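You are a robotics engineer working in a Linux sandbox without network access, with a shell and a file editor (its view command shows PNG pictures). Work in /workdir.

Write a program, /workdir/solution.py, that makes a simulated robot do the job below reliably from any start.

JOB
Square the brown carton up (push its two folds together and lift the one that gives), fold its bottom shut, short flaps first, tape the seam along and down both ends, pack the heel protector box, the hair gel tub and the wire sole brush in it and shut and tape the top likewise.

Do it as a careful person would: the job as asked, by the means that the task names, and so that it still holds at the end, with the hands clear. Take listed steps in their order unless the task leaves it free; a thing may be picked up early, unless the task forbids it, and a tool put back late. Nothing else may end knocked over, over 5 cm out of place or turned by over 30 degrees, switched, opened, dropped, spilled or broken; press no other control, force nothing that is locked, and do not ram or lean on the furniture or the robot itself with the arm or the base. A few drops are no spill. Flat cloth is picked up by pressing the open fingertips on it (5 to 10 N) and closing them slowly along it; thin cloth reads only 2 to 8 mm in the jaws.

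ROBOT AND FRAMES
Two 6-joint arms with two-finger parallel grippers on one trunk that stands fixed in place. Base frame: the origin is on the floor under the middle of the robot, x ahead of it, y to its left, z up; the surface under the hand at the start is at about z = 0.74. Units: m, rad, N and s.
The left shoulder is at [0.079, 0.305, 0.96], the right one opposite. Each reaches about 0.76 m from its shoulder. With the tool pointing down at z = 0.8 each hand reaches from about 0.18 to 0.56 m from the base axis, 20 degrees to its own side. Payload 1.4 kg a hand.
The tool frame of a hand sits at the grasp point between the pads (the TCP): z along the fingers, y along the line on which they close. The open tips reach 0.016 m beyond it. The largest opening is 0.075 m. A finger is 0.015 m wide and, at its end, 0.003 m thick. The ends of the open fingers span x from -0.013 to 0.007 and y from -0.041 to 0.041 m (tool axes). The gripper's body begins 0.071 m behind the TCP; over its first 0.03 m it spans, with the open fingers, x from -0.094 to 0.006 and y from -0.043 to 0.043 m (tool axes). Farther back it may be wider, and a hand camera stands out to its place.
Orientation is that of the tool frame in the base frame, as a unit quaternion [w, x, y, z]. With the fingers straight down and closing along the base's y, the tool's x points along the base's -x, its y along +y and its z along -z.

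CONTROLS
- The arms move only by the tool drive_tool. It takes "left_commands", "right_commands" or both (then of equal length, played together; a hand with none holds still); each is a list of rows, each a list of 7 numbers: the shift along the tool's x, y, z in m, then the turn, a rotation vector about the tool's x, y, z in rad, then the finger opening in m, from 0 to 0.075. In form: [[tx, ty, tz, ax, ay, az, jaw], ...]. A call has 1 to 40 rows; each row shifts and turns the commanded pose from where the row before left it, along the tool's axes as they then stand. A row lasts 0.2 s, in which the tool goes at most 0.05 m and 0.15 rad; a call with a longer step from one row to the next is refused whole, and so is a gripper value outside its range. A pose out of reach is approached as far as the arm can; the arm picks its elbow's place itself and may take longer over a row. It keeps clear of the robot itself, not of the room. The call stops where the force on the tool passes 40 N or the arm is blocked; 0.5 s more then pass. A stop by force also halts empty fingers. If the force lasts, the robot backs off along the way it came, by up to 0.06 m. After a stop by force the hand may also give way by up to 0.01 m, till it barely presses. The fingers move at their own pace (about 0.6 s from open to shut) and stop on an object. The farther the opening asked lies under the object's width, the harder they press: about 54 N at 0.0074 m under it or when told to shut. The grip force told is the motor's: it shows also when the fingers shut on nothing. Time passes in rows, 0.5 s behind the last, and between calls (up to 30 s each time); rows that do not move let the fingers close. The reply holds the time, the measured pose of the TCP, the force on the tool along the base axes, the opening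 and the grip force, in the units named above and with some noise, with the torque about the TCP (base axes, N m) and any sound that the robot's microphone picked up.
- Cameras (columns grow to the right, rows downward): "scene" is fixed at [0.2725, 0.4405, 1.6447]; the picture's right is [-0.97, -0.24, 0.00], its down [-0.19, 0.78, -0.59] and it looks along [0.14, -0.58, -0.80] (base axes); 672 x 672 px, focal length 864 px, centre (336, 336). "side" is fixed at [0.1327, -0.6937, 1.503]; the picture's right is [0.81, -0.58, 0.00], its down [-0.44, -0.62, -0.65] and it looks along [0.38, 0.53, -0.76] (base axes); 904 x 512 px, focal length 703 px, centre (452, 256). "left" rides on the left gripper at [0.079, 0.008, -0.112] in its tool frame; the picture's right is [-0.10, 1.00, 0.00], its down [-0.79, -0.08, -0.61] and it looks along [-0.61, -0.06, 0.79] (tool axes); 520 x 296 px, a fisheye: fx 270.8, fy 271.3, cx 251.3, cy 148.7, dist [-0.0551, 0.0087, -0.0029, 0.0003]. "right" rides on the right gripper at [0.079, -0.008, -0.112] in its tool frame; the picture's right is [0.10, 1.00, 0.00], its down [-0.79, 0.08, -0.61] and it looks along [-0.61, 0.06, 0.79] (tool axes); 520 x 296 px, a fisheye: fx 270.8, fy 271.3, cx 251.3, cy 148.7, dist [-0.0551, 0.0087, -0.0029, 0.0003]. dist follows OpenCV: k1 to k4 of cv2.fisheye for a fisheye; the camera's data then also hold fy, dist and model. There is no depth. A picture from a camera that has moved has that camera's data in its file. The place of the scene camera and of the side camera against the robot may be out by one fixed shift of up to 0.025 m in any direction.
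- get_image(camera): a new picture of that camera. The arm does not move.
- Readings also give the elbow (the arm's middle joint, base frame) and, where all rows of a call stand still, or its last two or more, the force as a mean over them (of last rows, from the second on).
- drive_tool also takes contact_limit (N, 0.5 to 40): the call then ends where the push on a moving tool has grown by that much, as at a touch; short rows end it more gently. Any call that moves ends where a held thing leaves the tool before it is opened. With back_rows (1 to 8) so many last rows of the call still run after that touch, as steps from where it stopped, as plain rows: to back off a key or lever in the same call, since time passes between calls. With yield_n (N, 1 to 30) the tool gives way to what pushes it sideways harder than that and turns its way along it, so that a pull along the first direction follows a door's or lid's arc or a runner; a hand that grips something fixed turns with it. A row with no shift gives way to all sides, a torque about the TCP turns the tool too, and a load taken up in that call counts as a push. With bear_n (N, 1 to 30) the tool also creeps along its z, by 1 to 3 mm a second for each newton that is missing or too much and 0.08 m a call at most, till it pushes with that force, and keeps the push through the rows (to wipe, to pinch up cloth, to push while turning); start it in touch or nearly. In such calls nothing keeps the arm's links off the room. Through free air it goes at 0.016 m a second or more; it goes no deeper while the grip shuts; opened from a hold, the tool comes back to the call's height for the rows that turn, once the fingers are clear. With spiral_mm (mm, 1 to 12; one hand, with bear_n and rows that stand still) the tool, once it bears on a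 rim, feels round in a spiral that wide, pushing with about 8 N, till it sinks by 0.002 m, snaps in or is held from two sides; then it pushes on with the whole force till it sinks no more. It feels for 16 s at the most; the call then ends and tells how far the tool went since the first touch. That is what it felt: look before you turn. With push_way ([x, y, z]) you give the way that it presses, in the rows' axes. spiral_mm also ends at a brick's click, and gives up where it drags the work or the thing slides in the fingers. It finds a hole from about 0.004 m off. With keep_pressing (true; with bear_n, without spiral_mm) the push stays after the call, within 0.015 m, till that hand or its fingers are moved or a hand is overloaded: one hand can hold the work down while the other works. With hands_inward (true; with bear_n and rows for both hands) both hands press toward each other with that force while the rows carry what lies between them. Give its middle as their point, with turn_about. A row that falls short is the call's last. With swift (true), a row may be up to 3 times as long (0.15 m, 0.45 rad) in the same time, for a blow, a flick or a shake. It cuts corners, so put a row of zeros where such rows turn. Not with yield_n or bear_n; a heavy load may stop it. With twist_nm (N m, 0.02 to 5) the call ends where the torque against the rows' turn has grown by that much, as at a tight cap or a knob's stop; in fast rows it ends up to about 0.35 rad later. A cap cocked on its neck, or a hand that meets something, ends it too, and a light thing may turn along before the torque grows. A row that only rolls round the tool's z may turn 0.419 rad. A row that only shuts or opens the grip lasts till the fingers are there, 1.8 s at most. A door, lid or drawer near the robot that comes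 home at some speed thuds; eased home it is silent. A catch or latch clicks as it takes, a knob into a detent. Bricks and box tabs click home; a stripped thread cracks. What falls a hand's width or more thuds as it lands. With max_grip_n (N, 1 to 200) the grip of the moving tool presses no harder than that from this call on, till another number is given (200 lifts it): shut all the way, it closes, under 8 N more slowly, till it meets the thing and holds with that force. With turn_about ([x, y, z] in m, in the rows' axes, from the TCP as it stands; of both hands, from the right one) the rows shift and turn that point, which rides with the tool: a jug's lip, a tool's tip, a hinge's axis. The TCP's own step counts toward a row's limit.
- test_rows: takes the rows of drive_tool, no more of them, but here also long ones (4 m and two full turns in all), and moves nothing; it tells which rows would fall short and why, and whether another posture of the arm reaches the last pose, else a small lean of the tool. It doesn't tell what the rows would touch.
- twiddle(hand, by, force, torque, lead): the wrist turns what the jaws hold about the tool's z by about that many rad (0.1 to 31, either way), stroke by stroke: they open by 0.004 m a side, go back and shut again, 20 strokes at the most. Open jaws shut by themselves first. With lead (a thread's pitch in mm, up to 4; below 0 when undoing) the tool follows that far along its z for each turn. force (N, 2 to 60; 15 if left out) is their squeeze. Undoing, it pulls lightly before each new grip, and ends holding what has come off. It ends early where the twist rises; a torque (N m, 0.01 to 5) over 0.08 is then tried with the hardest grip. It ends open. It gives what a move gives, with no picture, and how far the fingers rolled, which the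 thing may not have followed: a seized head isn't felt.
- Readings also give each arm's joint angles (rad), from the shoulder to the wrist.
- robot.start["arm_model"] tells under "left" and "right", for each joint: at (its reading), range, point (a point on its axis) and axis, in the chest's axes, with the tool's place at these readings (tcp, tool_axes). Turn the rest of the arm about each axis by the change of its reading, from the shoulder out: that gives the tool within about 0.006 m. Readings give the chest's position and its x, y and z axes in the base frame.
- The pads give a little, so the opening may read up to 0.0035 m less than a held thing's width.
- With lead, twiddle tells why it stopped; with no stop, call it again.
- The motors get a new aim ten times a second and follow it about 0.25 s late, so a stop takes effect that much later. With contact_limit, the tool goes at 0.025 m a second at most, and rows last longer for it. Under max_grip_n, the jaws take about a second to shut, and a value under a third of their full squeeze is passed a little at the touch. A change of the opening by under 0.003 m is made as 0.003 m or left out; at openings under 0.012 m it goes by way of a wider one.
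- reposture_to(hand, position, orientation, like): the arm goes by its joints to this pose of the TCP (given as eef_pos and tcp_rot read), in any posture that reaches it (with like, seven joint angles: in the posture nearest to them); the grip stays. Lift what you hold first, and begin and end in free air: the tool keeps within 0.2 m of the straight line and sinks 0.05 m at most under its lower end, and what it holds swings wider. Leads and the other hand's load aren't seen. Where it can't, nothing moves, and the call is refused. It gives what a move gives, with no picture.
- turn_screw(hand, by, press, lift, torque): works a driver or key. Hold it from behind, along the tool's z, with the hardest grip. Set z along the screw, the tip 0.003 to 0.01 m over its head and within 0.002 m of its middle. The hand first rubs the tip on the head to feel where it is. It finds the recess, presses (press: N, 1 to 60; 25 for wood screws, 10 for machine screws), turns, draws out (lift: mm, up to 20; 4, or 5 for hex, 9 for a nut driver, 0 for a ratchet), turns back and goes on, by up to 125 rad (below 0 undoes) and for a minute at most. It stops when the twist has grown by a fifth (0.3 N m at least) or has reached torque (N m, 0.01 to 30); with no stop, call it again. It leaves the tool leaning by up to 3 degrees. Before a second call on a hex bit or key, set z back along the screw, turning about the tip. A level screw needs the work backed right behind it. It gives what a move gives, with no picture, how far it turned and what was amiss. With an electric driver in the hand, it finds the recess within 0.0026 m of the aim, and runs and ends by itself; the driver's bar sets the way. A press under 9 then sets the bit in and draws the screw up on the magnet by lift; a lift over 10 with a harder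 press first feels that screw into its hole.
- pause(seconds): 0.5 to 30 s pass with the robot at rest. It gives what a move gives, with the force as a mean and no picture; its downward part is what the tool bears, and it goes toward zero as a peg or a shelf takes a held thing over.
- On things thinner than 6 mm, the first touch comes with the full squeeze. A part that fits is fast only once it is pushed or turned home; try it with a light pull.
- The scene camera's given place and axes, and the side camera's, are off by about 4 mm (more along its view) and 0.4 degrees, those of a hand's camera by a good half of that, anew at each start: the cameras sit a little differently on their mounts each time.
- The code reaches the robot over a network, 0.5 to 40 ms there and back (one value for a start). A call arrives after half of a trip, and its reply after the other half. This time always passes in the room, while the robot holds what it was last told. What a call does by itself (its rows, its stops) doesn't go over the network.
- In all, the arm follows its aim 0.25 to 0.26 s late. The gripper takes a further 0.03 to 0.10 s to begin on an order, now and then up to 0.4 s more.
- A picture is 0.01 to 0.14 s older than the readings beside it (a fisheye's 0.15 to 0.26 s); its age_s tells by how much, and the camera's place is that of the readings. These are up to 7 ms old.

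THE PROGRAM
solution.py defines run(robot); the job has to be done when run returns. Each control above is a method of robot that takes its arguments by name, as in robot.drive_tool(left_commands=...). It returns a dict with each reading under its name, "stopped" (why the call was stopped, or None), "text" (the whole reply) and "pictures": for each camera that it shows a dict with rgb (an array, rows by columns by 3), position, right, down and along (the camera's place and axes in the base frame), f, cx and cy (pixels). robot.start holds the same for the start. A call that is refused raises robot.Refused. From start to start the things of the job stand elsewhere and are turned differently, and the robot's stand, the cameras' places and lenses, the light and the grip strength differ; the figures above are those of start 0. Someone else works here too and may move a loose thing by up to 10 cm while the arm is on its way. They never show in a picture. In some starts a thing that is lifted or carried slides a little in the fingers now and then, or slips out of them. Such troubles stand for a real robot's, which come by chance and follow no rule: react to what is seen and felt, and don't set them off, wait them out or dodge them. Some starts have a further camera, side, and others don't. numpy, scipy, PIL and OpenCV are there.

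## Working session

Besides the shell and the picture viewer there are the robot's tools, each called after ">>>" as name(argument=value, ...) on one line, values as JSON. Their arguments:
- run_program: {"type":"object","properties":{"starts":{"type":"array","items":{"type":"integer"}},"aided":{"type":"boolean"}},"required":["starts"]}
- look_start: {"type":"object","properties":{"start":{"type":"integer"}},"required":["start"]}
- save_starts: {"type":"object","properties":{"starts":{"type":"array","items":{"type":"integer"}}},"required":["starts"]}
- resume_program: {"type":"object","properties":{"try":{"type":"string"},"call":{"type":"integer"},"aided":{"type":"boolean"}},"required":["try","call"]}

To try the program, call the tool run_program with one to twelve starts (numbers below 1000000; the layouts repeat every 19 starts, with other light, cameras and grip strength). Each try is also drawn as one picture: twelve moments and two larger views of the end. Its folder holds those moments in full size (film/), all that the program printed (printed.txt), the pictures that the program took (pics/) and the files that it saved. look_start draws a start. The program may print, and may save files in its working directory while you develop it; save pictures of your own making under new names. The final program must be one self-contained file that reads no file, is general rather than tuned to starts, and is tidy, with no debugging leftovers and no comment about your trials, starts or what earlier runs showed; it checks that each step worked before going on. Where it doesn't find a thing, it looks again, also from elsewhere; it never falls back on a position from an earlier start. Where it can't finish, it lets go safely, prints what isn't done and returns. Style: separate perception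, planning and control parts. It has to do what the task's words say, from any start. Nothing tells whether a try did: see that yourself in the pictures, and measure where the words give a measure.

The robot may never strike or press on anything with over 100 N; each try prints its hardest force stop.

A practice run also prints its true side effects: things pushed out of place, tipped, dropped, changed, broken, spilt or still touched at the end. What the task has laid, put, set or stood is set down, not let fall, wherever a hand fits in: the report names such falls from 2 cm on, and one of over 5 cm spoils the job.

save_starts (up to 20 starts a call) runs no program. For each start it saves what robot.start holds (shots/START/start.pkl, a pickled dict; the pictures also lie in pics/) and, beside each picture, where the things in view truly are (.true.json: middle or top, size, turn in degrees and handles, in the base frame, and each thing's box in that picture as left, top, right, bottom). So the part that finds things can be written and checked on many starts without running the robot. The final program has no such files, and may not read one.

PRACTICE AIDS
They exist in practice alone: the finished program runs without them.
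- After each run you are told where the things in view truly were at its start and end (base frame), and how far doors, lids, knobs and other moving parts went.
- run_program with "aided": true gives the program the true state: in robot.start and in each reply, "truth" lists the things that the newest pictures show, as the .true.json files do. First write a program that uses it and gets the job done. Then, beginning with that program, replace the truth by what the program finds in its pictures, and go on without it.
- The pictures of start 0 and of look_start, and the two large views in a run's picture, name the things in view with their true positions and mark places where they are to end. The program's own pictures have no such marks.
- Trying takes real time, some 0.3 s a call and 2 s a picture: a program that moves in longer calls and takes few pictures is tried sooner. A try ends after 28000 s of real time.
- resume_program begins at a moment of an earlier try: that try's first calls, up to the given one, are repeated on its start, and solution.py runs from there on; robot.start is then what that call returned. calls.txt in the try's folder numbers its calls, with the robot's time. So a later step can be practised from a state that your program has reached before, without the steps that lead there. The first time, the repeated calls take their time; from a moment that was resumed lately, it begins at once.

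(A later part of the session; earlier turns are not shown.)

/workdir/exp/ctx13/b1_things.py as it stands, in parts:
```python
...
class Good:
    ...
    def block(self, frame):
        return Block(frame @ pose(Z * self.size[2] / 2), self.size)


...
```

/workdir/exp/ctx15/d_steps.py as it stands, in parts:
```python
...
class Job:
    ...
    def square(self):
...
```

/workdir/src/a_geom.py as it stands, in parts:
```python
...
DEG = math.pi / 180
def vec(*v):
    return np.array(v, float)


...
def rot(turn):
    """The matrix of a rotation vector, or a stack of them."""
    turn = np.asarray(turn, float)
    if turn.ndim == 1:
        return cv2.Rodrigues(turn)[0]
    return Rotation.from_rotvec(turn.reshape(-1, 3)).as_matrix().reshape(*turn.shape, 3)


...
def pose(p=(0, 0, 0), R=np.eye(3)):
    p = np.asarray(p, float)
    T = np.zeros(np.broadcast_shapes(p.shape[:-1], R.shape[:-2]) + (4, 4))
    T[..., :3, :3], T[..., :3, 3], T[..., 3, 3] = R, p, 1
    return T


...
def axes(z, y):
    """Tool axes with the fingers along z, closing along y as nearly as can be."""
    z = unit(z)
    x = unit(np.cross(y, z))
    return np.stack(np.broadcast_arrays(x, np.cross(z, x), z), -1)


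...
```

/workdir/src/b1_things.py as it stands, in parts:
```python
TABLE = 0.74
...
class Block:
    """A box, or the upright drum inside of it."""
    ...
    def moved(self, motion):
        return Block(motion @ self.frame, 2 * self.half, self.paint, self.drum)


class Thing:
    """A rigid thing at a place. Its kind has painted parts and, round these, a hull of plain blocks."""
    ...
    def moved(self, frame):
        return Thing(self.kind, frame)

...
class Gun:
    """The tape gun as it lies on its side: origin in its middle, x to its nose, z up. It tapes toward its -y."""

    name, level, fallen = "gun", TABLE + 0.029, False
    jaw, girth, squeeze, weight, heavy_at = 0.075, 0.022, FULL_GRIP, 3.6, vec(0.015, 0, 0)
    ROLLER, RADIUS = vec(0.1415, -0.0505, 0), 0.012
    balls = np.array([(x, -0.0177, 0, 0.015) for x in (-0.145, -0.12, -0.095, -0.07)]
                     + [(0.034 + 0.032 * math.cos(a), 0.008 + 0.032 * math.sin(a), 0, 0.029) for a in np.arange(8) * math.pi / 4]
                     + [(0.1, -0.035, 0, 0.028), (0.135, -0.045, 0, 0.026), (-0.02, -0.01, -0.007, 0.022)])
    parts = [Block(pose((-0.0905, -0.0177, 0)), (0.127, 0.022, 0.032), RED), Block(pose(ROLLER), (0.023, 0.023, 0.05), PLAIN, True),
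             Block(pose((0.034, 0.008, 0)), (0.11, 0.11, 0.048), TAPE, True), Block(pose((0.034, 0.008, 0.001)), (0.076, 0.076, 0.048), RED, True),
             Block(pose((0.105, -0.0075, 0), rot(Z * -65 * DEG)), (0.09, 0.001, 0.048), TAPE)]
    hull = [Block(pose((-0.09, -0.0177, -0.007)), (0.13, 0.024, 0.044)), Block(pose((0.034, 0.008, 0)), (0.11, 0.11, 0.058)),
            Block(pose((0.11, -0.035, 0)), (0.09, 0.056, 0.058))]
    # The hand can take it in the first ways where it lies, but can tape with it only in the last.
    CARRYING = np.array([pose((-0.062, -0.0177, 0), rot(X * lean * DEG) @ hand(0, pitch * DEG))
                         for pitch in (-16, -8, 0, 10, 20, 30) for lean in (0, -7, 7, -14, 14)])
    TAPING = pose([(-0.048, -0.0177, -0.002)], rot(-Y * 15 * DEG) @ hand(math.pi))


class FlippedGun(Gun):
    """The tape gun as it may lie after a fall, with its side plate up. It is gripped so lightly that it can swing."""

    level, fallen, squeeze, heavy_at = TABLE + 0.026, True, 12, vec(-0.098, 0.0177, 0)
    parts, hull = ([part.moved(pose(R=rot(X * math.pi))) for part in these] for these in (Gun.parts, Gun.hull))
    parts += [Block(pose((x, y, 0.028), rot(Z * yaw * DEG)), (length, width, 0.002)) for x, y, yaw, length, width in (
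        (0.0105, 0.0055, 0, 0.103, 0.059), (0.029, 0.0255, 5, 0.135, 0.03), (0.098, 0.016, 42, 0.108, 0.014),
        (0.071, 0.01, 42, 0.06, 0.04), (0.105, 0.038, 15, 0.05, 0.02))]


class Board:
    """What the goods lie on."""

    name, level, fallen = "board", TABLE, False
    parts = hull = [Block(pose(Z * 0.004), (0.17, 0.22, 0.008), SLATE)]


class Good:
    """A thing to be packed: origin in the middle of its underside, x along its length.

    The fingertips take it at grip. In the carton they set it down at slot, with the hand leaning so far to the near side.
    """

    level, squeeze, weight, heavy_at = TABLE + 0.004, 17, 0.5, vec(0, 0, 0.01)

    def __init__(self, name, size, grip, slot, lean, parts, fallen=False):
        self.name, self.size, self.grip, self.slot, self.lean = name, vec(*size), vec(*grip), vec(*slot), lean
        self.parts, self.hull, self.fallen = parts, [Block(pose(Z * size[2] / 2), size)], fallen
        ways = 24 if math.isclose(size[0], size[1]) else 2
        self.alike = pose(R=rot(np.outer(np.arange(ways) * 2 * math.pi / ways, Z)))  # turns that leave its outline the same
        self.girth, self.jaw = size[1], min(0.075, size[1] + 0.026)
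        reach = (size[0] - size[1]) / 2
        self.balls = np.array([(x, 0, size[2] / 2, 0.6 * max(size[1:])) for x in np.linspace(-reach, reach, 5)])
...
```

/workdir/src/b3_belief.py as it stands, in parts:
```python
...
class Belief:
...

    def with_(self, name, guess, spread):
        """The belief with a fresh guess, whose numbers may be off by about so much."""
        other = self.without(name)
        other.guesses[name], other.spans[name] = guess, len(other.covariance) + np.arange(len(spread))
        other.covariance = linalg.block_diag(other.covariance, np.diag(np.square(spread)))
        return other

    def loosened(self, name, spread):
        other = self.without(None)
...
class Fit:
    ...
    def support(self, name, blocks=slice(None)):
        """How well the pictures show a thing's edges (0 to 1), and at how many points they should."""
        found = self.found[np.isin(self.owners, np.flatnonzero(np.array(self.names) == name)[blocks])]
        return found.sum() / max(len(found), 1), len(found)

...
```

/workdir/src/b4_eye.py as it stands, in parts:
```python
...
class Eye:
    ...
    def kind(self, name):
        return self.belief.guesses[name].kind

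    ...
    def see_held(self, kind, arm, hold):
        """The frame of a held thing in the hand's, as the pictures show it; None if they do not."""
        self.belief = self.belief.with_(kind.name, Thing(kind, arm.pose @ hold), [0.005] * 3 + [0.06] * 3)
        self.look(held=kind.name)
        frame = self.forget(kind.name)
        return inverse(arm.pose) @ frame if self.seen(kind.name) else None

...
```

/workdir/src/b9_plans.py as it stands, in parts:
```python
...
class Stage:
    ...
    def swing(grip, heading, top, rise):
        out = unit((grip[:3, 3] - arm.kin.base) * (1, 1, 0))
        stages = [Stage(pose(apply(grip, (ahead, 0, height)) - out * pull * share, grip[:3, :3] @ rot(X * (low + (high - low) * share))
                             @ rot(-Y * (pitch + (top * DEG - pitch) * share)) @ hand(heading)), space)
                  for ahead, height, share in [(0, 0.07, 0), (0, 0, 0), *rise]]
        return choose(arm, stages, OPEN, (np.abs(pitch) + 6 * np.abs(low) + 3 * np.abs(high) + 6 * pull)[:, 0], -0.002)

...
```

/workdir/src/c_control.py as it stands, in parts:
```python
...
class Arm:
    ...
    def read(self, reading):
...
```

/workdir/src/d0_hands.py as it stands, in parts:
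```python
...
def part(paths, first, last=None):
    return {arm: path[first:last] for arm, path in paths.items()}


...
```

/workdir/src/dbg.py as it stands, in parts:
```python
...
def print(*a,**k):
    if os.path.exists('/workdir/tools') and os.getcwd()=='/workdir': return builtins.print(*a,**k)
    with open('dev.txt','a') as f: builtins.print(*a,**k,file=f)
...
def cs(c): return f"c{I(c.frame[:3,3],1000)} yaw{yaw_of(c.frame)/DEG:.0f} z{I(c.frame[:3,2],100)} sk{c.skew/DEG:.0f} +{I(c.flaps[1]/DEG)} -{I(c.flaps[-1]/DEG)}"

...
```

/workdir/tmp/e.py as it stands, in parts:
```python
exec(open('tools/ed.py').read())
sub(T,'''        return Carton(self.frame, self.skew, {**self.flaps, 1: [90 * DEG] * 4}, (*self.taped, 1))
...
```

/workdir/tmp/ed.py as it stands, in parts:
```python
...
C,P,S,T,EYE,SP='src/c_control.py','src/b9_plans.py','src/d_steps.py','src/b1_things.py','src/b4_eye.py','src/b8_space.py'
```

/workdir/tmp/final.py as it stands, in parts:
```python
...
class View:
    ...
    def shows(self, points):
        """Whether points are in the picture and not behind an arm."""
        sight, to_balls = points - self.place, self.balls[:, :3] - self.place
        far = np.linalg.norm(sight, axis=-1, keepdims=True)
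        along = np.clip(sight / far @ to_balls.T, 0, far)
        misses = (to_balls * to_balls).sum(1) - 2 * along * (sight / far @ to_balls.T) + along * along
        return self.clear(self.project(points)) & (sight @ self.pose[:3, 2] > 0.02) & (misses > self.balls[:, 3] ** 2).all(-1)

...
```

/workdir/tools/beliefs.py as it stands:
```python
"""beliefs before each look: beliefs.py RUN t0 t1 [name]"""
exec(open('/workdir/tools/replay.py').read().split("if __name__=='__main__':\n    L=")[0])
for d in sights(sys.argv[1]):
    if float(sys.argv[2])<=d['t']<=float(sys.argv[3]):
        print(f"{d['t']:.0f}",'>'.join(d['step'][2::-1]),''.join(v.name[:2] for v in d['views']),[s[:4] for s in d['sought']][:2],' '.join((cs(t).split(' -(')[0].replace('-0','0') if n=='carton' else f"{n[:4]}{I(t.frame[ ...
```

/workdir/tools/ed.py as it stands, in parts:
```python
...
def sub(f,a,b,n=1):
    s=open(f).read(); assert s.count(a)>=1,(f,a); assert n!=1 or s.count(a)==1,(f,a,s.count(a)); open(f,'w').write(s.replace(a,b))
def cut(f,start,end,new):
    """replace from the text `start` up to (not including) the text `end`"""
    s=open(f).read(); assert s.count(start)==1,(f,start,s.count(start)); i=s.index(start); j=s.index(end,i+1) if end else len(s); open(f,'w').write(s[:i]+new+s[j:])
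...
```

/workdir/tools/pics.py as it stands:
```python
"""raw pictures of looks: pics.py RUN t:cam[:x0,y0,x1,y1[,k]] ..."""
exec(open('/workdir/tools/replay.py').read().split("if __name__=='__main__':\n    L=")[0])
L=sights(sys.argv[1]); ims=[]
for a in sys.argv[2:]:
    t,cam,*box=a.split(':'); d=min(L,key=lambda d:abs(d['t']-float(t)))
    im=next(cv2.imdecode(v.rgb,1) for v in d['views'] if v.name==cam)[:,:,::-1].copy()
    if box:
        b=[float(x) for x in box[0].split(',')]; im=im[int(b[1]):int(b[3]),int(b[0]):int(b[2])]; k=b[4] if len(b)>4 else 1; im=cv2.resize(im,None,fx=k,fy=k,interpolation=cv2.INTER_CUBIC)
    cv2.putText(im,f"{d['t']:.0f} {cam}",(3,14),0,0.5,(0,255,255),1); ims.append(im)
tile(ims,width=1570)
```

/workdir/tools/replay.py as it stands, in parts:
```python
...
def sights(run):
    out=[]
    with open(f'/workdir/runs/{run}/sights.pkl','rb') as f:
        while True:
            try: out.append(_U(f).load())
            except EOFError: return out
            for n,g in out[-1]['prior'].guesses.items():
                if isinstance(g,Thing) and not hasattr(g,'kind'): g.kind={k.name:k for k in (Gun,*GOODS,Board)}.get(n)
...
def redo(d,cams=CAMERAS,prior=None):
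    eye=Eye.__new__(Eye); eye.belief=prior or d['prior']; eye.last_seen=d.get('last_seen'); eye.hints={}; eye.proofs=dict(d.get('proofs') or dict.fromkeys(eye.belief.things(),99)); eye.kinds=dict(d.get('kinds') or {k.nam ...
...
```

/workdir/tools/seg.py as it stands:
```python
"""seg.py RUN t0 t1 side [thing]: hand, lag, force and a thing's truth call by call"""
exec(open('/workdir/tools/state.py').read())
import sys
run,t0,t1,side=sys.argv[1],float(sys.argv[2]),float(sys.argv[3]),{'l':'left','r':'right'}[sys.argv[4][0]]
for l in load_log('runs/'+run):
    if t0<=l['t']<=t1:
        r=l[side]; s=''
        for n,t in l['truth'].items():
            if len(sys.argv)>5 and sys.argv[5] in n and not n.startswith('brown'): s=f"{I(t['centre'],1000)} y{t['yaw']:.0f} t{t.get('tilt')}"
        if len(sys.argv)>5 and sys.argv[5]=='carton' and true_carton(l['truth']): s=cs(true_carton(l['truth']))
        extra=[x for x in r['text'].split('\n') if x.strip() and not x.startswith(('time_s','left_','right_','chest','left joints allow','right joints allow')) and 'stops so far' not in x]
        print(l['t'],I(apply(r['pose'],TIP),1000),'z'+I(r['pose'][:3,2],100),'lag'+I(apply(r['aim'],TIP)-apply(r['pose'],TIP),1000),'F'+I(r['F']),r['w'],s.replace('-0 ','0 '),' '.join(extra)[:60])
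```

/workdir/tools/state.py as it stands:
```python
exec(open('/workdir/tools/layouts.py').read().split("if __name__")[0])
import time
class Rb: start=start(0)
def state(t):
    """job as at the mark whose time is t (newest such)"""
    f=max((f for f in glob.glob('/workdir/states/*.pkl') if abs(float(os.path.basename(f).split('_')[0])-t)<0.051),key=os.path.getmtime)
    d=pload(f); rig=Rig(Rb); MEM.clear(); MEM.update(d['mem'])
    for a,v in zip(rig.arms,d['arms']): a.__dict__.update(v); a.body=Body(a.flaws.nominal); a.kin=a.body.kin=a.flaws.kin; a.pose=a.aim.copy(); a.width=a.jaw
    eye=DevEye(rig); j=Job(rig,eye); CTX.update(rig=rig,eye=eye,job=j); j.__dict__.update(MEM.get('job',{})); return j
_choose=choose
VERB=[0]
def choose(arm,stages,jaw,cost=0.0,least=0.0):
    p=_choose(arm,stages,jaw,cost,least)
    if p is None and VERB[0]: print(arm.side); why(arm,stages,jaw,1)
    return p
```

```bash
cd /workdir && cat > tmp/e1.py <<'E'
exec(open('tools/ed.py').read())
B3='src/b3_belief.py'
sub(T,'''    ROLLER, RADIUS = vec(0.1415, -0.0505, 0), 0.012
''','''    play = vec(0.005, 0.003, 0.005, 0.014, 0.07, 0.02)  # how far it may slide and turn between the pads, in the tool's axes
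    ROLLER, RADIUS = vec(0.1415, -0.0505, 0), 0.012
''')
cut(T,'class FlippedGun(Gun):','class Board:','''class HeldGun(Gun):
    """The tape gun off the table, where its side plate shows."""

    parts = Gun.parts + [Block(pose((x, -y, -0.028), rot(-Z * yaw * DEG)), (length, width, 0.002)) for x, y, yaw, length, width in (
        (0.0105, 0.0055, 0, 0.103, 0.059), (0.029, 0.0255, 5, 0.135, 0.03), (0.098, 0.016, 42, 0.108, 0.014),
        (0.071, 0.01, 42, 0.06, 0.04), (0.105, 0.038, 15, 0.05, 0.02))]


class FlippedGun(Gun):
    """The tape gun as it may lie after a fall, with its side plate up. It is gripped so lightly that it can swing."""

    level, fallen, squeeze, heavy_at = TABLE + 0.026, True, 12, vec(-0.098, 0.0177, 0)
    parts, hull = ([part.moved(pose(R=rot(X * math.pi))) for part in these] for these in (HeldGun.parts, Gun.hull))


''')
sub(T,'''    level, squeeze, weight, heavy_at = TABLE + 0.004, 17, 0.5, vec(0, 0, 0.01)
''','''    level, squeeze, weight, heavy_at, play = TABLE + 0.004, 17, 0.5, vec(0, 0, 0.01), vec(*[0.005] * 3, *[0.06] * 3)
''')
sub(B3,'''    def with_(self, name, guess, spread):
        """The belief with a fresh guess, whose numbers may be off by about so much."""
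''','''    def with_(self, name, guess, spread, ways=None):
        """The belief with a fresh guess, whose numbers may be off by about so much: each by itself, or in the ways of some columns."""
        root = np.diag(spread) if ways is None else ways * spread
''')
sub(B3,'''np.diag(np.square(spread)))
        return other

    def loosened''','''root @ root.T)
        return other

    def loosened''')
sub(EYE,'''        self.belief = self.belief.with_(kind.name, Thing(kind, arm.pose @ hold), [0.005] * 3 + [0.06] * 3)
''','''        thing, axes = Thing(HeldGun if kind is Gun else kind, arm.pose @ hold), arm.pose[:3, :3]
        ways = np.block([[axes, np.cross(axes.T, axes @ hold[:3, 3]).T], [0 * axes, axes]])
        self.belief = self.belief.with_(kind.name, thing, kind.play, ways)
''')
E
python3 tmp/e1.py; cat tools/ed.py; grep -n "class HeldGun" -A20 src/b1_things.py; grep -h "^felt\|felt (" runs/11[238]*/dev.txt | sed 's/.*felt/felt/' | paste -sd' ' | sed 's/felt //g; s/-0/0/g' | fold -w 200; sed -n '/Done: packing the wire/,$p' runs/118_start105/dev.txt | cut -c1-200
```

```text
import re
def sub(f,a,b,n=1):
    s=open(f).read(); assert s.count(a)>=1,(f,a); assert n!=1 or s.count(a)==1,(f,a,s.count(a)); open(f,'w').write(s.replace(a,b))
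def cut(f,start,end,new):
    """replace from the text `start` up to (not including) the text `end`"""
    s=open(f).read(); assert s.count(start)==1,(f,start,s.count(start)); i=s.index(start); j=s.index(end,i+1) if end else len(s); open(f,'w').write(s[:i]+new+s[j:])
H='src/d0_hands.py'; C,P,S,T,EYE,SP='src/c_control.py','src/b9_plans.py','src/d1_steps.py','src/b1_things.py','src/b4_eye.py','src/b8_space.py'
220:class HeldGun(Gun):
221-    """The tape gun off the table, where its side plate shows."""
222-
223-    parts = Gun.parts + [Block(pose((x, -y, -0.028), rot(-Z * yaw * DEG)), (length, width, 0.002)) for x, y, yaw, length, width in (
224-        (0.0105, 0.0055, 0, 0.103, 0.059), (0.029, 0.0255, 5, 0.135, 0.03), (0.098, 0.016, 42, 0.108, 0.014),
225-        (0.071, 0.01, 42, 0.06, 0.04), (0.105, 0.038, 15, 0.05, 0.02))]
226-
227-
228-class FlippedGun(Gun):
229-    """The tape gun as it may lie after a fall, with its side plate up. It is gripped so lightly that it can swing."""
230-
231-    level, fallen, squeeze, heavy_at = TABLE + 0.026, True, 12, vec(-0.098, 0.0177, 0)
232-    parts, hull = ([part.moved(pose(R=rot(X * math.pi))) for part in these] for these in (HeldGun.parts, Gun.hull))
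233-
234-
235-class Board:
236-    """What the goods lie on."""
237-
238-    name, level, fallen = "board", TABLE, False
239-    parts = hull = [Block(pose(Z * 0.004), (0.17, 0.22, 0.008), SLATE)]
240-
(2 -2 0) (0 0 10) (0 0 0) (-8 10 0) (-5 7 0) (-2 2 0) (0 0 5) (0 0 2) (0 1 0) (0 0 0) (1 -1 0) (0 0 6) (0 0 -1) (-2 2 0) (0 0 0) (0 0 0) (0 0 1) (0 0 0) (-1 1 0) (0 0 0) (1 -1 0) (0 0 6) (0 0 -2) (-2 
3 0) (0 0 0) (1 -2 0) (0 0 6) (0 0 -2) (-3 4 0) (-1 1 0) (0 0 0) (0 0 7) (0 0 0) (-5 6 0) (-3 3 0) (-1 2 0) (0 0 8) (0 0 3) (-5 6 0) (-1 1 0) (0 0 0) (-1 1 0) (0 0 4) (0 0 3) (4 -9 0) (0 0 3) (0 0 -6)
 (3 -5 0) (0 0 4) (0 0 -3) (-4 7 0) (0 0 0) (3 -4 0) (0 0 6) (0 0 -4) (-6 8 0) (-5 6 0) (-1 1 0) (0 0 5) (0 0 0) (-1 1 0) (0 0 0) (0 0 0) (0 0 5) (0 0 -1) (-7 9 0) (-5 6 0) (2 -3 0) (0 0 4) (0 0 -2) (
-3 4 0) (0 0 0) (0 0 0) (0 0 5) (0 0 -2) (-1 2 0) (0 0 0) (2 -3 0) (0 0 3) (0 0 -3) (-2 2 0) (0 0 0) (0 1 0) (0 0 8) (0 0 0) (-3 4 0) (0 1 0) (10 -13 0) (0 0 0) (0 0 -12) (-8 10 0) (-1 1 0) (8 -10 0) 
(0 0 2) (0 0 -9) (6 -7 0) (0 0 23) (0 0 33) (14 -17 0) (0 0 23) (0 0 45) (0 0 0) (0 0 5) (0 0 -3) (-6 7 0) (-6 8 0) (0 0 0) (0 0 6) (0 0 -1) (-5 7 0) (-2 3 0) (-3 4 0) (0 0 6) (0 0 2) (-1 2 0) (0 0 0)
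 (0 -1 0) (0 0 6) (0 0 -2) (-1 1 0) (0 0 0) (1 -1 0) (0 0 7) (0 0 -1) (-5 7 0) (-4 6 0) (-1 2 0) (0 0 5) (0 0 0) (-1 1 0) (0 0 0) (2 -2 0) (0 0 6) (0 0 -3) (-4 6 0) (-1 1 0) (-1 1 0) (0 0 4) (0 0 -1) 
(-10 9 0) (0 0 0) (10 -10 0) (0 0 23) (0 0 41) (7 -4 0) (0 0 2) (0 0 0) (-1 0 0) (0 0 4) (0 0 5) (-1 0 0) (0 0 3) (0 0 4) (0 0 0) (0 0 3) (0 0 4) (1 -1 0) (0 0 8) (0 0 -3) (-2 3 0) (0 0 0) (-2 2 0) (0
 0 7) (0 0 1) (0 0 0) (0 0 0) (0 1 0) (0 0 6) (0 0 1) (-4 6 0) (0 0 0) (-1 1 0) (0 0 6) (0 0 2) (-1 1 0) (0 0 0) (1 -1 0) (0 0 6) (0 0 -3) (-2 2 0) (0 0 0) (3 -4 0) (0 0 3) (0 0 -3) (-2 3 0) (0 0 0) (
1 -1 0) (0 0 5) (0 0 -3) (-2 3 0) (0 0 0) (0 -1 0) (0 0 4) (0 0 -3) (-2 2 0) (0 0 0) (1 -2 0) (0 0 7) (0 0 -4) (-9 11 0) (-4 4 0) (0 1 0) (0 0 6) (0 0 -2) (2 -3 0) (-5 7 0) (-2 2 0) (0 0 7) (0 0 0) (-
2 3 0) (0 0 0)
<t760.5 c682> Done: packing the wire sole brush
[both] ?
[sheared] ?
[square] ?
[turned] ?
[braced] ?
[pinched 0.0479] ?
[creased] ?
<t819.1 c736> [trapped] ?
<t864.0 c773> [rolled] ?
<t895.4 c792> carry left c(470 -220 792) yaw-55 z(0 0 100) sk-0 +(69 -12 71 9) -(90 90 90 90) (0.27, 0.0332, 0.0345)
[carried] ?
<t921.8 c815> [rolled] ?
<t954.8 c834> slide to c(415 -237 810) yaw-158 z(-37 93 2) sk1 +(72 -10 70 -8) -(90 90 90 90)
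[slid] ?
<t982.9 c856> A step did not work: the hands cannot drag the carton on
   @t982.9 carry>slide>first_plan the hands cannot drag the carton on
[again] ?
<t993.8 c867> A step did not work: the hands cannot drag the carton on
   @t993.8 carry>slide>first_plan the hands cannot drag the carton on
[again] ?
<t1004.7 c878> A step did not work: the hands cannot drag the carton on
   @t1004.7 carry>slide>first_plan the hands cannot drag the carton on
[again] ?
<t1015.7 c889> A step did not work: the hands cannot drag the carton on
   @t1015.7 carry>slide>first_plan the hands cannot drag the carton on
[again] ?
<t1026.6 c900> A step did not work: the hands cannot drag the carton on
   @t1026.6 carry>slide>first_plan the hands cannot drag the carton on
[again] ?
<t1037.6 c911> A step did not work: the hands cannot drag the carton on
   @t1037.6 carry>slide>first_plan the hands cannot drag the carton on
```

```bash
cd /workdir && python3 - <<'E'
exec(open('/workdir/tools/replay.py').read().split("if __name__=='__main__':\n    L=")[0])
for d in sights('118_start105'):
    if 735<d['t']<960: print(round(d['t']),d['step'],[v.name for v in d['views']])
E
python3 tools/beliefs.py 118_start105 755 960 cart | cut -c1-160; python3 tools/seg.py 118_start105 790 895 l | cut -c1-130; cat runs/118_start105/printed.txt | tail -25 | cut -c1-250
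```

```text
739 ['reach', 'stow', 'pack', 'in_place'] ['scene', 'side', 'right']
740 ['see_held', 'bear', 'stow', 'pack'] ['scene', 'side', 'left', 'right']
758 ['view', 'search', 'find', 'inspect'] ['scene', 'side', 'left', 'right']
768 ['reach', 'brace', 'crease_left_flap', 'shut'] ['scene', 'side', 'left', 'right']
782 ['glance', 'brace', 'crease_left_flap', 'shut'] ['scene', 'side', 'left', 'right']
818 ['view', 'search', 'find', 'inspect'] ['scene', 'side', 'left', 'right']
824 ['reach', 'take_long_flap', 'fold_right_flap', 'shut'] ['scene', 'side', 'left']
829 ['glance', 'fold_right_flap', 'shut', 'in_place'] ['scene', 'side', 'left', 'right']
859 ['view', 'search', 'find', 'inspect'] ['scene', 'side', 'left', 'right']
868 ['reach', 'take_long_flap', 'fold_long_flap', 'shut'] ['scene', 'side', 'left']
884 ['view', 'search', 'find', 'inspect'] ['scene', 'side', 'left', 'right']
900 ['reach', 'carry', 'in_place', 'achieve'] ['scene', 'side', 'left']
920 ['view', 'search', 'find', 'inspect'] ['scene', 'side', 'left', 'right']
926 ['reach', 'take_long_flap', 'fold_long_flap', 'shut'] ['scene', 'side', 'left']
942 ['view', 'search', 'find', 'inspect'] ['scene', 'side', 'left', 'right']
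758 find>search>view scsileri ['cart'] c(461 -233 790) yaw-56 z(0 0 100) sk0 +(-1 -9 1 0)
768 crease_left_flap>brace>reach scsileri [] c(469 -233 790) yaw-57 z(0 0 100) sk0 +(-2 -9 1 0)
782 crease_left_flap>brace>glance scsileri [] c(470 -220 792) yaw-55 z(0 0 100) sk0 +(42 -9 1 0)
818 find>search>view scsileri ['cart'] c(469 -216 790) yaw-54 z(0 0 100) sk0 +(15 -8 85 1)
824 fold_right_flap>take_long_flap>reach scsile [] c(472 -222 790) yaw-56 z(0 0 100) sk0 +(16 -9 72 1)
829 shut>fold_right_flap>glance scsileri [] c(472 -222 790) yaw-55 z(0 0 100) sk0 +(16 -8 73 0)
859 find>search>view scsileri ['cart'] c(471 -222 790) yaw-55 z(0 0 100) sk0 +(85 -8 73 38)
868 fold_long_flap>take_long_flap>reach scsile [] c(437 -190 789) yaw-76 z(1 1 100) sk-2 +(88 -9 72 44)
884 find>search>view scsileri ['cart'] c(437 -190 790) yaw-76 z(1 0 100) sk-3 +(90 38 73 10)
900 in_place>carry>reach scsile [] c(534 -138 809) yaw-85 z(-100 -9 1) sk0 +(69 -12 71 9)
920 find>search>view scsileri ['cart'] c(470 -220 792) yaw-55 z(0 0 100) sk0 +(69 -12 71 9)
926 fold_long_flap>take_long_flap>reach scsile [] c(481 -219 790) yaw-54 z(-1 0 100) sk0 +(69 -11 71 8)
942 find>search>view scsileri ['cart'] c(481 -218 790) yaw-54 z(-1 0 100) sk0 +(70 -10 70 38)
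790.0 (346 -93 900) z(-29 -63 -72) lag(0 -0 1) F(0 -2 -1) 0.0644  
790.9 (353 -103 880) z(-28 -64 -72) lag(-1 1 -9) F(2 -1 2) 0.0644  
791.8 (363 -113 880) z(-28 -64 -72) lag(-2 -1 -6) F(-8 6 -0) 0.0641  
792.8 (369 -124 878) z(-29 -63 -72) lag(2 -4 -3) F(-8 8 -1) 0.0641  
793.7 (378 -139 875) z(-30 -63 -72) lag(3 -3 -5) F(-10 10 1) 0.0641  
794.6 (389 -155 866) z(-29 -64 -71) lag(0 1 -6) F(-11 11 2) 0.0641  
795.5 (397 -165 850) z(-29 -64 -71) lag(-2 4 -4) F(-6 6 3) 0.0641  
796.4 (400 -169 834) z(-28 -64 -71) lag(-2 4 -5) F(6 -4 4) 0.0641  
798.2 (399 -169 833) z(-28 -64 -71) lag(-2 4 -5) F(0 1 4) 0.0641  
799.3 (405 -170 816) z(-26 -66 -70) lag(-5 15 -6) F(2 -3 3) 0.0644  
800.3 (405 -166 814) z(-28 -65 -70) lag(-4 11 -4) F(8 -7 1) 0.0644  
801.2 (401 -155 806) z(-29 -63 -72) lag(-1 -1 3) F(6 -8 4) 0.0647  
802.1 (402 -157 804) z(-29 -64 -71) lag(-1 1 -15) F(4 -6 6) 0.0644  
802.9 (402 -157 803) z(-29 -64 -71) lag(-1 2 -14) F(-1 -0 8) 0.0644  
803.8 (406 -161 798) z(-28 -65 -70) lag(-5 5 -9) F(-0 -1 10) 0.0644  
804.7 (409 -165 798) z(-27 -66 -70) lag(-9 9 -10) F(-4 3 10) 0.0479  
805.6 (409 -165 798) z(-27 -66 -70) lag(-9 9 -9) F(-3 1 10) 0.0521  
807.5 (401 -155 912) z(-29 -63 -72) lag(-0 -1 3) F(-9 6 -3) 0.0518  
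808.6 (401 -155 913) z(-29 -63 -72) lag(-0 -1 2) F(-2 1 -0) 0.0518  
809.5 (401 -155 913) z(-29 -63 -72) lag(-0 -1 2) F(-2 1 -1) 0.0518  
810.9 (401 -155 913) z(-29 -63 -72) lag(-0 -1 2) F(-2 0 -1) 0.0518  
813.5 (401 -155 913) z(-29 -63 -72) lag(-1 -1 2) F(0 -2 0) 0.0518  
816.7 (377 -97 954) z(30 -38 -88) lag(-1 -2 2) F(5 -4 2) 0.0748  
822.4 (353 -164 891) z(56 -83 -8) lag(-2 0 -4) F(2 -1 -3) 0.0358  
823.2 (351 -163 888) z(57 -82 -8) lag(1 -0 -0) F(0 1 -4) 0.0358  
826.0 (377 -203 883) z(57 -82 -8) lag(2 -1 -0) F(-2 3 2) 0.0358  
827.0 (378 -203 883) z(57 -82 -8) lag(2 -1 0) F(-1 1 2) 0.0025  
828.1 (376 -204 881) z(56 -82 -9) lag(3 -1 2) F(-0 1 4) 0.0025  
832.9 (377 -203 881) z(56 -82 -9) lag(2 -1 2) F(-1 1 6) 0.0025  
833.8 (377 -204 881) z(56 -82 -9) lag(2 -1 2) F(-1 0 4) 0.0025  
834.7 (377 -203 881) z(56 -82 -9) lag(2 -1 2) F(-2 2 7) 0.0025  
835.8 (377 -203 881) z(56 -82 -9) lag(2 -2 2) F(-4 5 7) 0.0025  
836.7 (378 -204 881) z(56 -82 -9) lag(1 -1 2) F(-5 5 10) 0.0025  
837.6 (379 -204 881) z(57 -82 -9) lag(0 -1 2) F(-3 5 8) 0.0025  
838.3 (379 -204 881) z(57 -82 -9) lag(0 -0 2) F(-7 7 8) 0.0025  
839.0 (379 -204 881) z(57 -82 -8) lag(0 -0 2) F(-5 7 10) 0.0025  
840.0 (379 -205 881) z(57 -82 -8) lag(-0 -0 2) F(-6 7 9) 0.0025  
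840.9 (379 -205 881) z(57 -82 -8) lag(-0 -0 2) F(-6 6 8) 0.0025  
841.8 (379 -204 881) z(57 -82 -8) lag(-0 -0 2) F(-6 6 10) 0.0025  
847.7 (411 -193 917) z(52 -85 9) lag(-7 6 -44) F(3 -3 -2) 0.0028  
848.6 (406 -192 899) z(51 -86 2) lag(-2 4 -26) F(1 -1 0) 0.0162  
849.9 (385 -151 893) z(51 -86 -0) lag(-6 7 -18) F(5 -6 -0) 0.0171  
851.5 (380 -149 890) z(50 -87 -1) lag(-1 5 -14) F(-1 -2 -0) 0.0168  
854.5 (380 -149 890) z(50 -86 -1) lag(-1 5 -14) F(1 -1 -0) 0.0168  
858.4 (379 -103 952) z(30 -38 -87) lag(-1 -2 3) F(0 -0 -1) 0.0748  
866.2 (483 -57 896) z(19 -94 -29) lag(-2 0 -3) F(1 0 0) 0.0358  
867.0 (481 -57 893) z(19 -94 -29) lag(-0 -0 -0) F(-7 2 1) 0.0358  
870.2 (489 -102 877) z(18 -94 -29) lag(2 -1 1) F(-4 2 2) 0.0358  
871.1 (491 -103 879) z(19 -94 -29) lag(0 -1 -1) F(1 -0 1) 0.0025  
872.0 (491 -102 877) z(19 -94 -29) lag(-0 -2 1) F(1 -0 5) 0.0025  
877.6 (470 -119 915) z(45 -89 -8) lag(-13 7 -45) F(-3 2 3) 0.0028  
878.5 (464 -118 896) z(44 -89 -15) lag(-7 5 -27) F(0 -0 1) 0.0162  
879.9 (437 -75 890) z(42 -89 -19) lag(-2 6 -10) F(5 -5 -0) 0.0162  
882.8 (347 -69 957) z(29 -39 -87) lag(-1 -2 -1) F(-1 2 -2) 0.0748  
stopped at task 8
```

```bash
cd /workdir && python3 tools/pics.py 118_start105 859:scene:60,180,460,580,0.95 868:scene:60,180,460,580,0.95 884:scene:60,180,460,580,0.95 900:scene:60,180,460,580,0.95 920:scene:60,180,460,580,0.95 926:scene:60,180,460,580,0.95 942:scene:60,180,460,580,0.95 983:scene:60,180,460,580,0.95 884:left 900:left 942:left; python3 - <<'E'
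exec(open('/workdir/tools/replay.py').read().split("if __name__=='__main__':\n    L=")[0])
for d in sights('118_start105'):
    if 850<d['t']<990:
        e=redo(d); print(round(d['t']),'prior',cs(d['prior'].guesses['carton']),'\n     >',cs(e.carton),np.round(e.fit.support('carton'),2))
E
```

```text
859 prior c(471 -222 790) yaw-55 z(0 -0 100) sk-0 +(85 -8 73 38) -(90 90 90 90) 
     > c(437 -190 789) yaw-76 z(1 1 100) sk-2 +(88 -9 72 44) -(90 90 90 90) [   0.5 1033. ]
868 prior c(437 -190 789) yaw-76 z(1 1 100) sk-2 +(88 -9 72 44) -(90 90 90 90) 
     > c(437 -190 790) yaw-76 z(1 -0 100) sk-3 +(90 -8 73 10) -(90 90 90 90) [  0.61 515.  ]
884 prior c(437 -190 790) yaw-76 z(1 -0 100) sk-3 +(90 38 73 10) -(90 90 90 90) 
     > c(534 -138 809) yaw95 z(-100 -9 1) sk-0 +(71 9 69 -12) -(90 90 90 90) [   0.55 1052.  ]
900 prior c(534 -138 809) yaw-85 z(-100 -9 1) sk-0 +(69 -12 71 9) -(90 90 90 90) 
     > c(534 -137 808) yaw-85 z(-100 -9 1) sk0 +(71 -13 72 9) -(90 90 90 90) [  0.56 692.  ]
920 prior c(470 -220 792) yaw-55 z(0 0 100) sk-0 +(69 -12 71 9) -(90 90 90 90) 
     > c(481 -219 790) yaw-54 z(-1 -0 100) sk-0 +(69 -11 71 8) -(90 90 90 90) [  0.61 959.  ]
926 prior c(481 -219 790) yaw-54 z(-1 -0 100) sk-0 +(69 -11 71 8) -(90 90 90 90) 
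     > c(481 -218 790) yaw-54 z(-1 -0 100) sk-0 +(70 -10 70 7) -(90 90 90 90) [  0.6 721. ]
942 prior c(481 -218 790) yaw-54 z(-1 -0 100) sk-0 +(70 -10 70 38) -(90 90 90 90) 
     > c(430 -255 811) yaw144 z(58 81 4) sk1 +(72 -10 70 -8) -(90 90 90 90) [  0.6 842. ]
963 prior c(430 -255 811) yaw144 z(58 81 4) sk1 +(72 -10 70 -8) -(90 90 90 90) 
     > c(430 -253 812) yaw144 z(58 81 5) sk1 +(73 -9 72 -8) -(90 90 90 90) [   0.53 1013.  ]
982 prior c(415 -237 810) yaw-158 z(-37 93 2) sk1 +(72 -10 70 -8) -(90 90 90 90) 
     > c(413 -240 811) yaw-162 z(-31 95 4) sk1 +(70 -9 56 -4) -(90 90 90 90) [   0.58 1061.  ]
```

View /workdir/tmp/a.png

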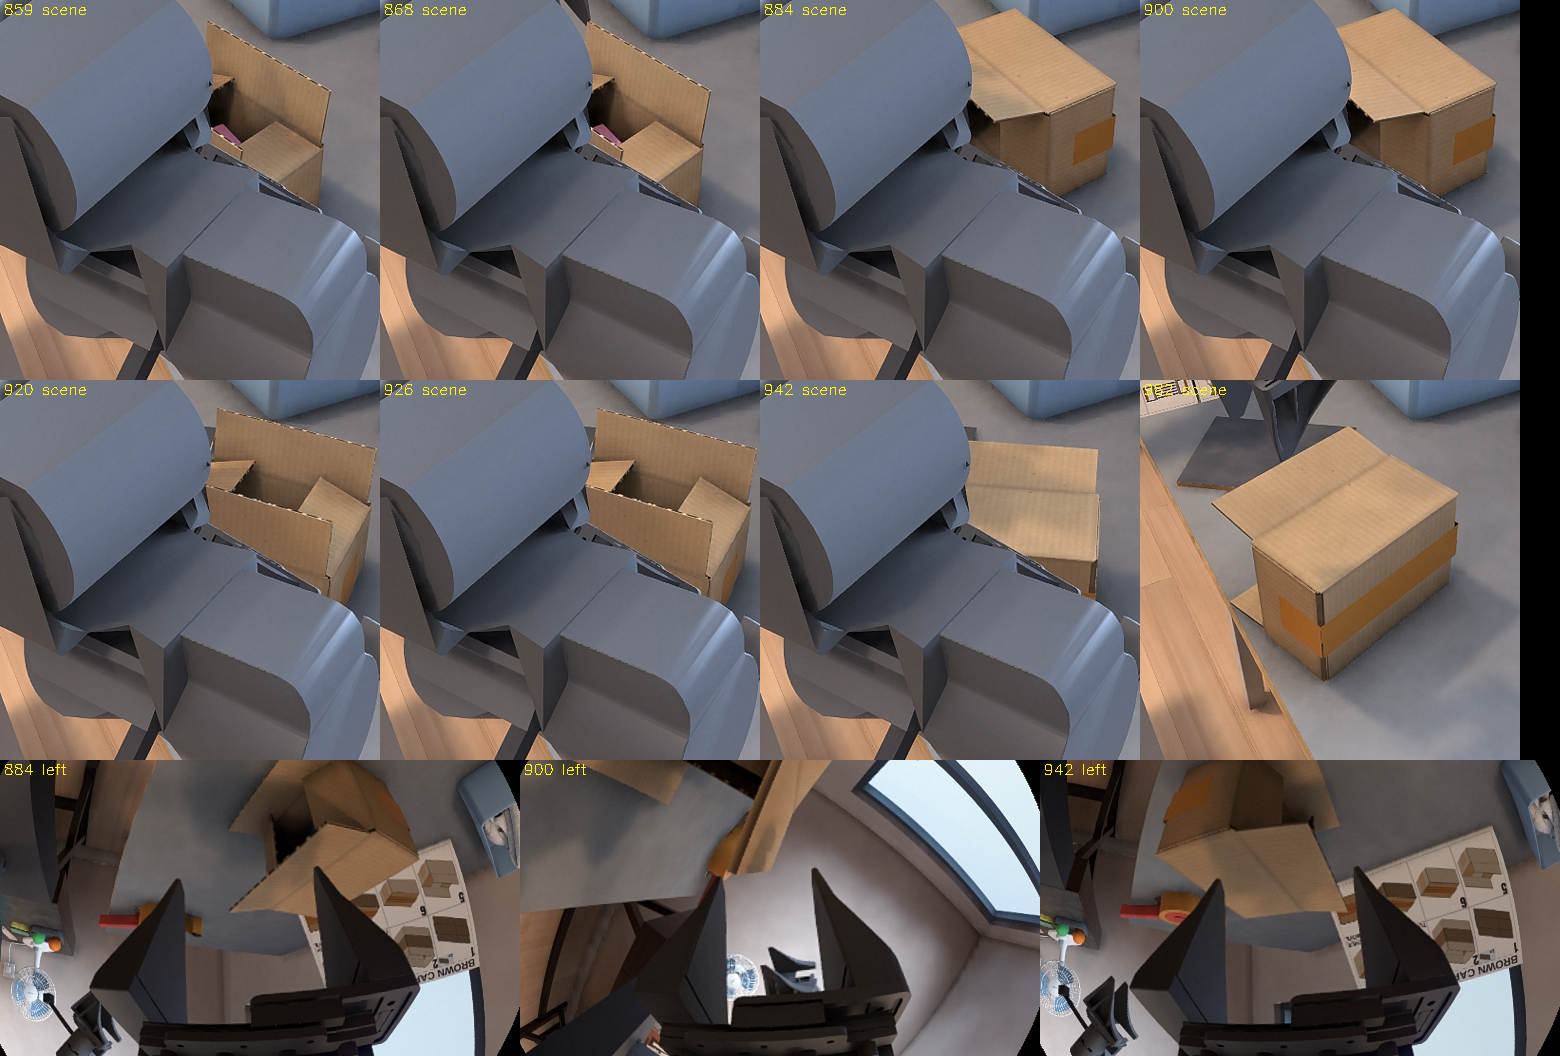

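```bash
cd /workdir && sed -n '/Done: turning/,/Done: packing the wire/p' runs/118_start105/dev.txt | cut -c1-200; grep -h "release" runs/11[238]*/dev.txt | paste - - - | cut -c1-150 | head -20; grep -h "pinched" runs/11[238]*/dev.txt | sed 's/.*pinched/ /' | tr -d '\n?]'; python3 - <<'E'
exec(open('/workdir/tools/replay.py').read().split("if __name__=='__main__':\n    L=")[0])
print()
for d in sights('118_start105'):
    if 600<d['t']<830: print(round(d['t']),d['step'][:3],end='; ')
E
grep -n "^BOX\|^TUB\|^BRUSH\|^GOODS" -A3 src/b1_things.py; python3 tools/pics.py 118_start105 640:right:100,0,420,296,1.5 680:right:100,0,420,296,1.5 758:right:100,0,420,296,1.5 818:left:100,0,420,296,1.5 768:left:100,0,420,296,1.5 758:side:350,100,650,400,1.5
```

```text
<t573.6 c503> Done: turning the carton over
took heel protector box 0.049
relayed heel protector box (350 -20 740)
<t597.4 c528> took heel protector box 0.049
held ('(-0 5 1)', '(0 -0 1)')
release (-26 -14 -23) (-4 0 -3)
   good ?
<t641.3 c569> Done: packing the heel protector box
took hair gel tub 0.0532
held ('(3 3 0)', '(-0 -1 -0)')
release (62 -16 -21) (-0 -1 -1)
   good ?
<t683.9 c611> Done: packing the hair gel tub
took wire sole brush 0.0305
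relayed wire sole brush (433 19 748)
<t712.5 c638> took wire sole brush 0.0297
held ('(4 4 -1)', '(-0 -0 0)')
release (39 46 7) (-9 -1 -4)
   good ?
<t760.5 c682> Done: packing the wire sole brush
release (-29 -14 -23) (-2 -1 -3)	release (60 -15 -23) (-1 0 0)	release (37 46 -30) (-8 -3 -3)
release (-25 -14 -21) (-5 1 -5)	release (64 -18 -22) (0 2 -1)	release (39 41 -13) (-5 1 -2)
release (-25 -10 -21) (-7 -2 -6)	release (35 43 -26) (-5 -3 -3)	release (-25 -13 -21) (-6 -0 -6)
release (62 -17 -22) (0 0 -1)	release (37 42 -27) (-6 -2 -3)	release (-25 -10 -21) (-8 -1 -6)
release (63 -17 -19) (0 1 -3)	release (36 44 -15) (-6 -2 -2)	release (-27 -15 -23) (-2 0 -4)
release (64 -18 -22) (0 2 -1)	release (37 43 -24) (-6 -1 -2)	release (-27 -13 -25) (-4 -1 -2)
release (63 -18 -21) (1 1 -2)	release (36 40 -24) (-3 -1 -2)	release (-25 -12 -23) (-6 -1 -4)
release (64 -16 -18) (-2 1 -4)	release (-26 -14 -22) (-4 0 -4)	release (64 -14 -21) (-3 0 -2)
release (35 43 -26) (-5 -2 -2)	release (-26 -14 -23) (-4 0 -3)	release (62 -16 -21) (-0 -1 -1)
release (39 46 7) (-9 -1 -4)	release (-26 -12 -20) (-5 -0 -5)	release (61 -16 -20) (0 -0 -2)
release (36 43 -26) (-6 -2 -3)	release (-28 -14 -24) (-3 -0 -2)	release (62 -16 -22) (0 -0 -0)
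release (38 45 -15) (-7 -2 -3)	release (-28 -15 -25) (-3 -0 -2)	release (63 -17 -24) (0 1 1)
release (39 45 -29) (-9 -1 -3)	release (-25 -11 -21) (-7 -1 -5)	release (63 -15 -21) (-2 1 -2)
release (38 42 -23) (-5 -1 -2)	release (-28 -15 -26) (-2 -1 -1)	release (61 -17 -21) (1 -0 -1)
release (36 45 -32) (-8 -4 -3)	release (-27 -14 -25) (-4 -0 -2)	release (63 -17 -22) (0 2 -0)
release (37 45 -30) (-7 -3 -3)		
  0.0221   0.0240   0.0238   0.0215   0.0241   0.0229   0.0253   0.0250   0.0254   0.0259   0.0266   0.0258   0.0232   0.0240   0.0241   0.0241   0.0251   0.0246   0.0246   0.0479   0.0255   0.0255   0.0245   0.0232   0.0236   0.0248   0.0224   0.0241   0.0241   0.0233   0.0235   0.0245   0.0255 
607 ['reach', 'take', 'pack']; 610 ['take', 'pack', 'in_place']; 622 ['reach', 'stow', 'pack']; 624 ['see_held', 'bear', 'stow']; 640 ['view', 'search', 'find']; 646 ['reach', 'take', 'pack']; 650 ['take', 'pack', 'in_place']; 662 ['reach', 'stow', 'pack']; 663 ['see_held', 'bear', 'stow']; 682 ['view', 'search', 'find']; 692 ['reach', 'take', 'relay']; 695 ['take', 'relay', 'pack']; 711 ['put', 'relay', 'pack']; 723 ['reach', 'take', 'pack']; 726 ['take', 'pack', 'in_place']; 739 ['reach', 'stow', 'pack']; 740 ['see_held', 'bear', 'stow']; 758 ['view', 'search', 'find']; 768 ['reach', 'brace', 'crease_left_flap']; 782 ['glance', 'brace', 'crease_left_flap']; 818 ['view', 'search', 'find']; 824 ['reach', 'take_long_flap', 'fold_right_flap']; 829 ['glance', 'fold_right_flap', 'shut']; 274:BOX = Good("heel protector box", (0.075, 0.05, 0.032), (0.012, 0, 0.018), (-0.028, -0.017), -1 * DEG,
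275-           [Block(pose(Z * 0.016), (0.075, 0.05, 0.032), PINK)])
276:TUB = Good("hair gel tub", (0.054, 0.054, 0.037), (0, 0, 0.022), (0.062, -0.017), -2 * DEG,
277-           [Block(pose(Z * 0.0305), (0.054, 0.054, 0.012), BLUE, True), Block(pose(Z * 0.0125), (0.047, 0.047, 0.025), BLUE, True)])
278:BRUSH = Good("wire sole brush", (0.14, 0.03, 0.026), (0.02, 0, 0.003), (0.035, 0.037), 18 * DEG,
279-             [Block(pose((0.033, 0, 0.007)), (0.074, 0.029, 0.014), WOOD), Block(pose((0.04, 0, 0.015)), (0.052, 0.025, 0.01), BRISTLE),
280-              *(Block(pose((-0.036, 0.0045 * s, 0.007), rot(Z * 5.5 * DEG * s)), (0.067, 0.0135, 0.014), WOOD) for s in (1, -1))])
281:GOODS = (BOX, TUB, BRUSH)
282-FALLEN = {good.name: [good.rolled(degrees) for degrees in ways] for good, ways in zip(GOODS, ((0, 90), (0, 90, 180), (0, 90, 180, 270)))}
283-FALLEN[Gun.name] = [Gun, FlippedGun]
```

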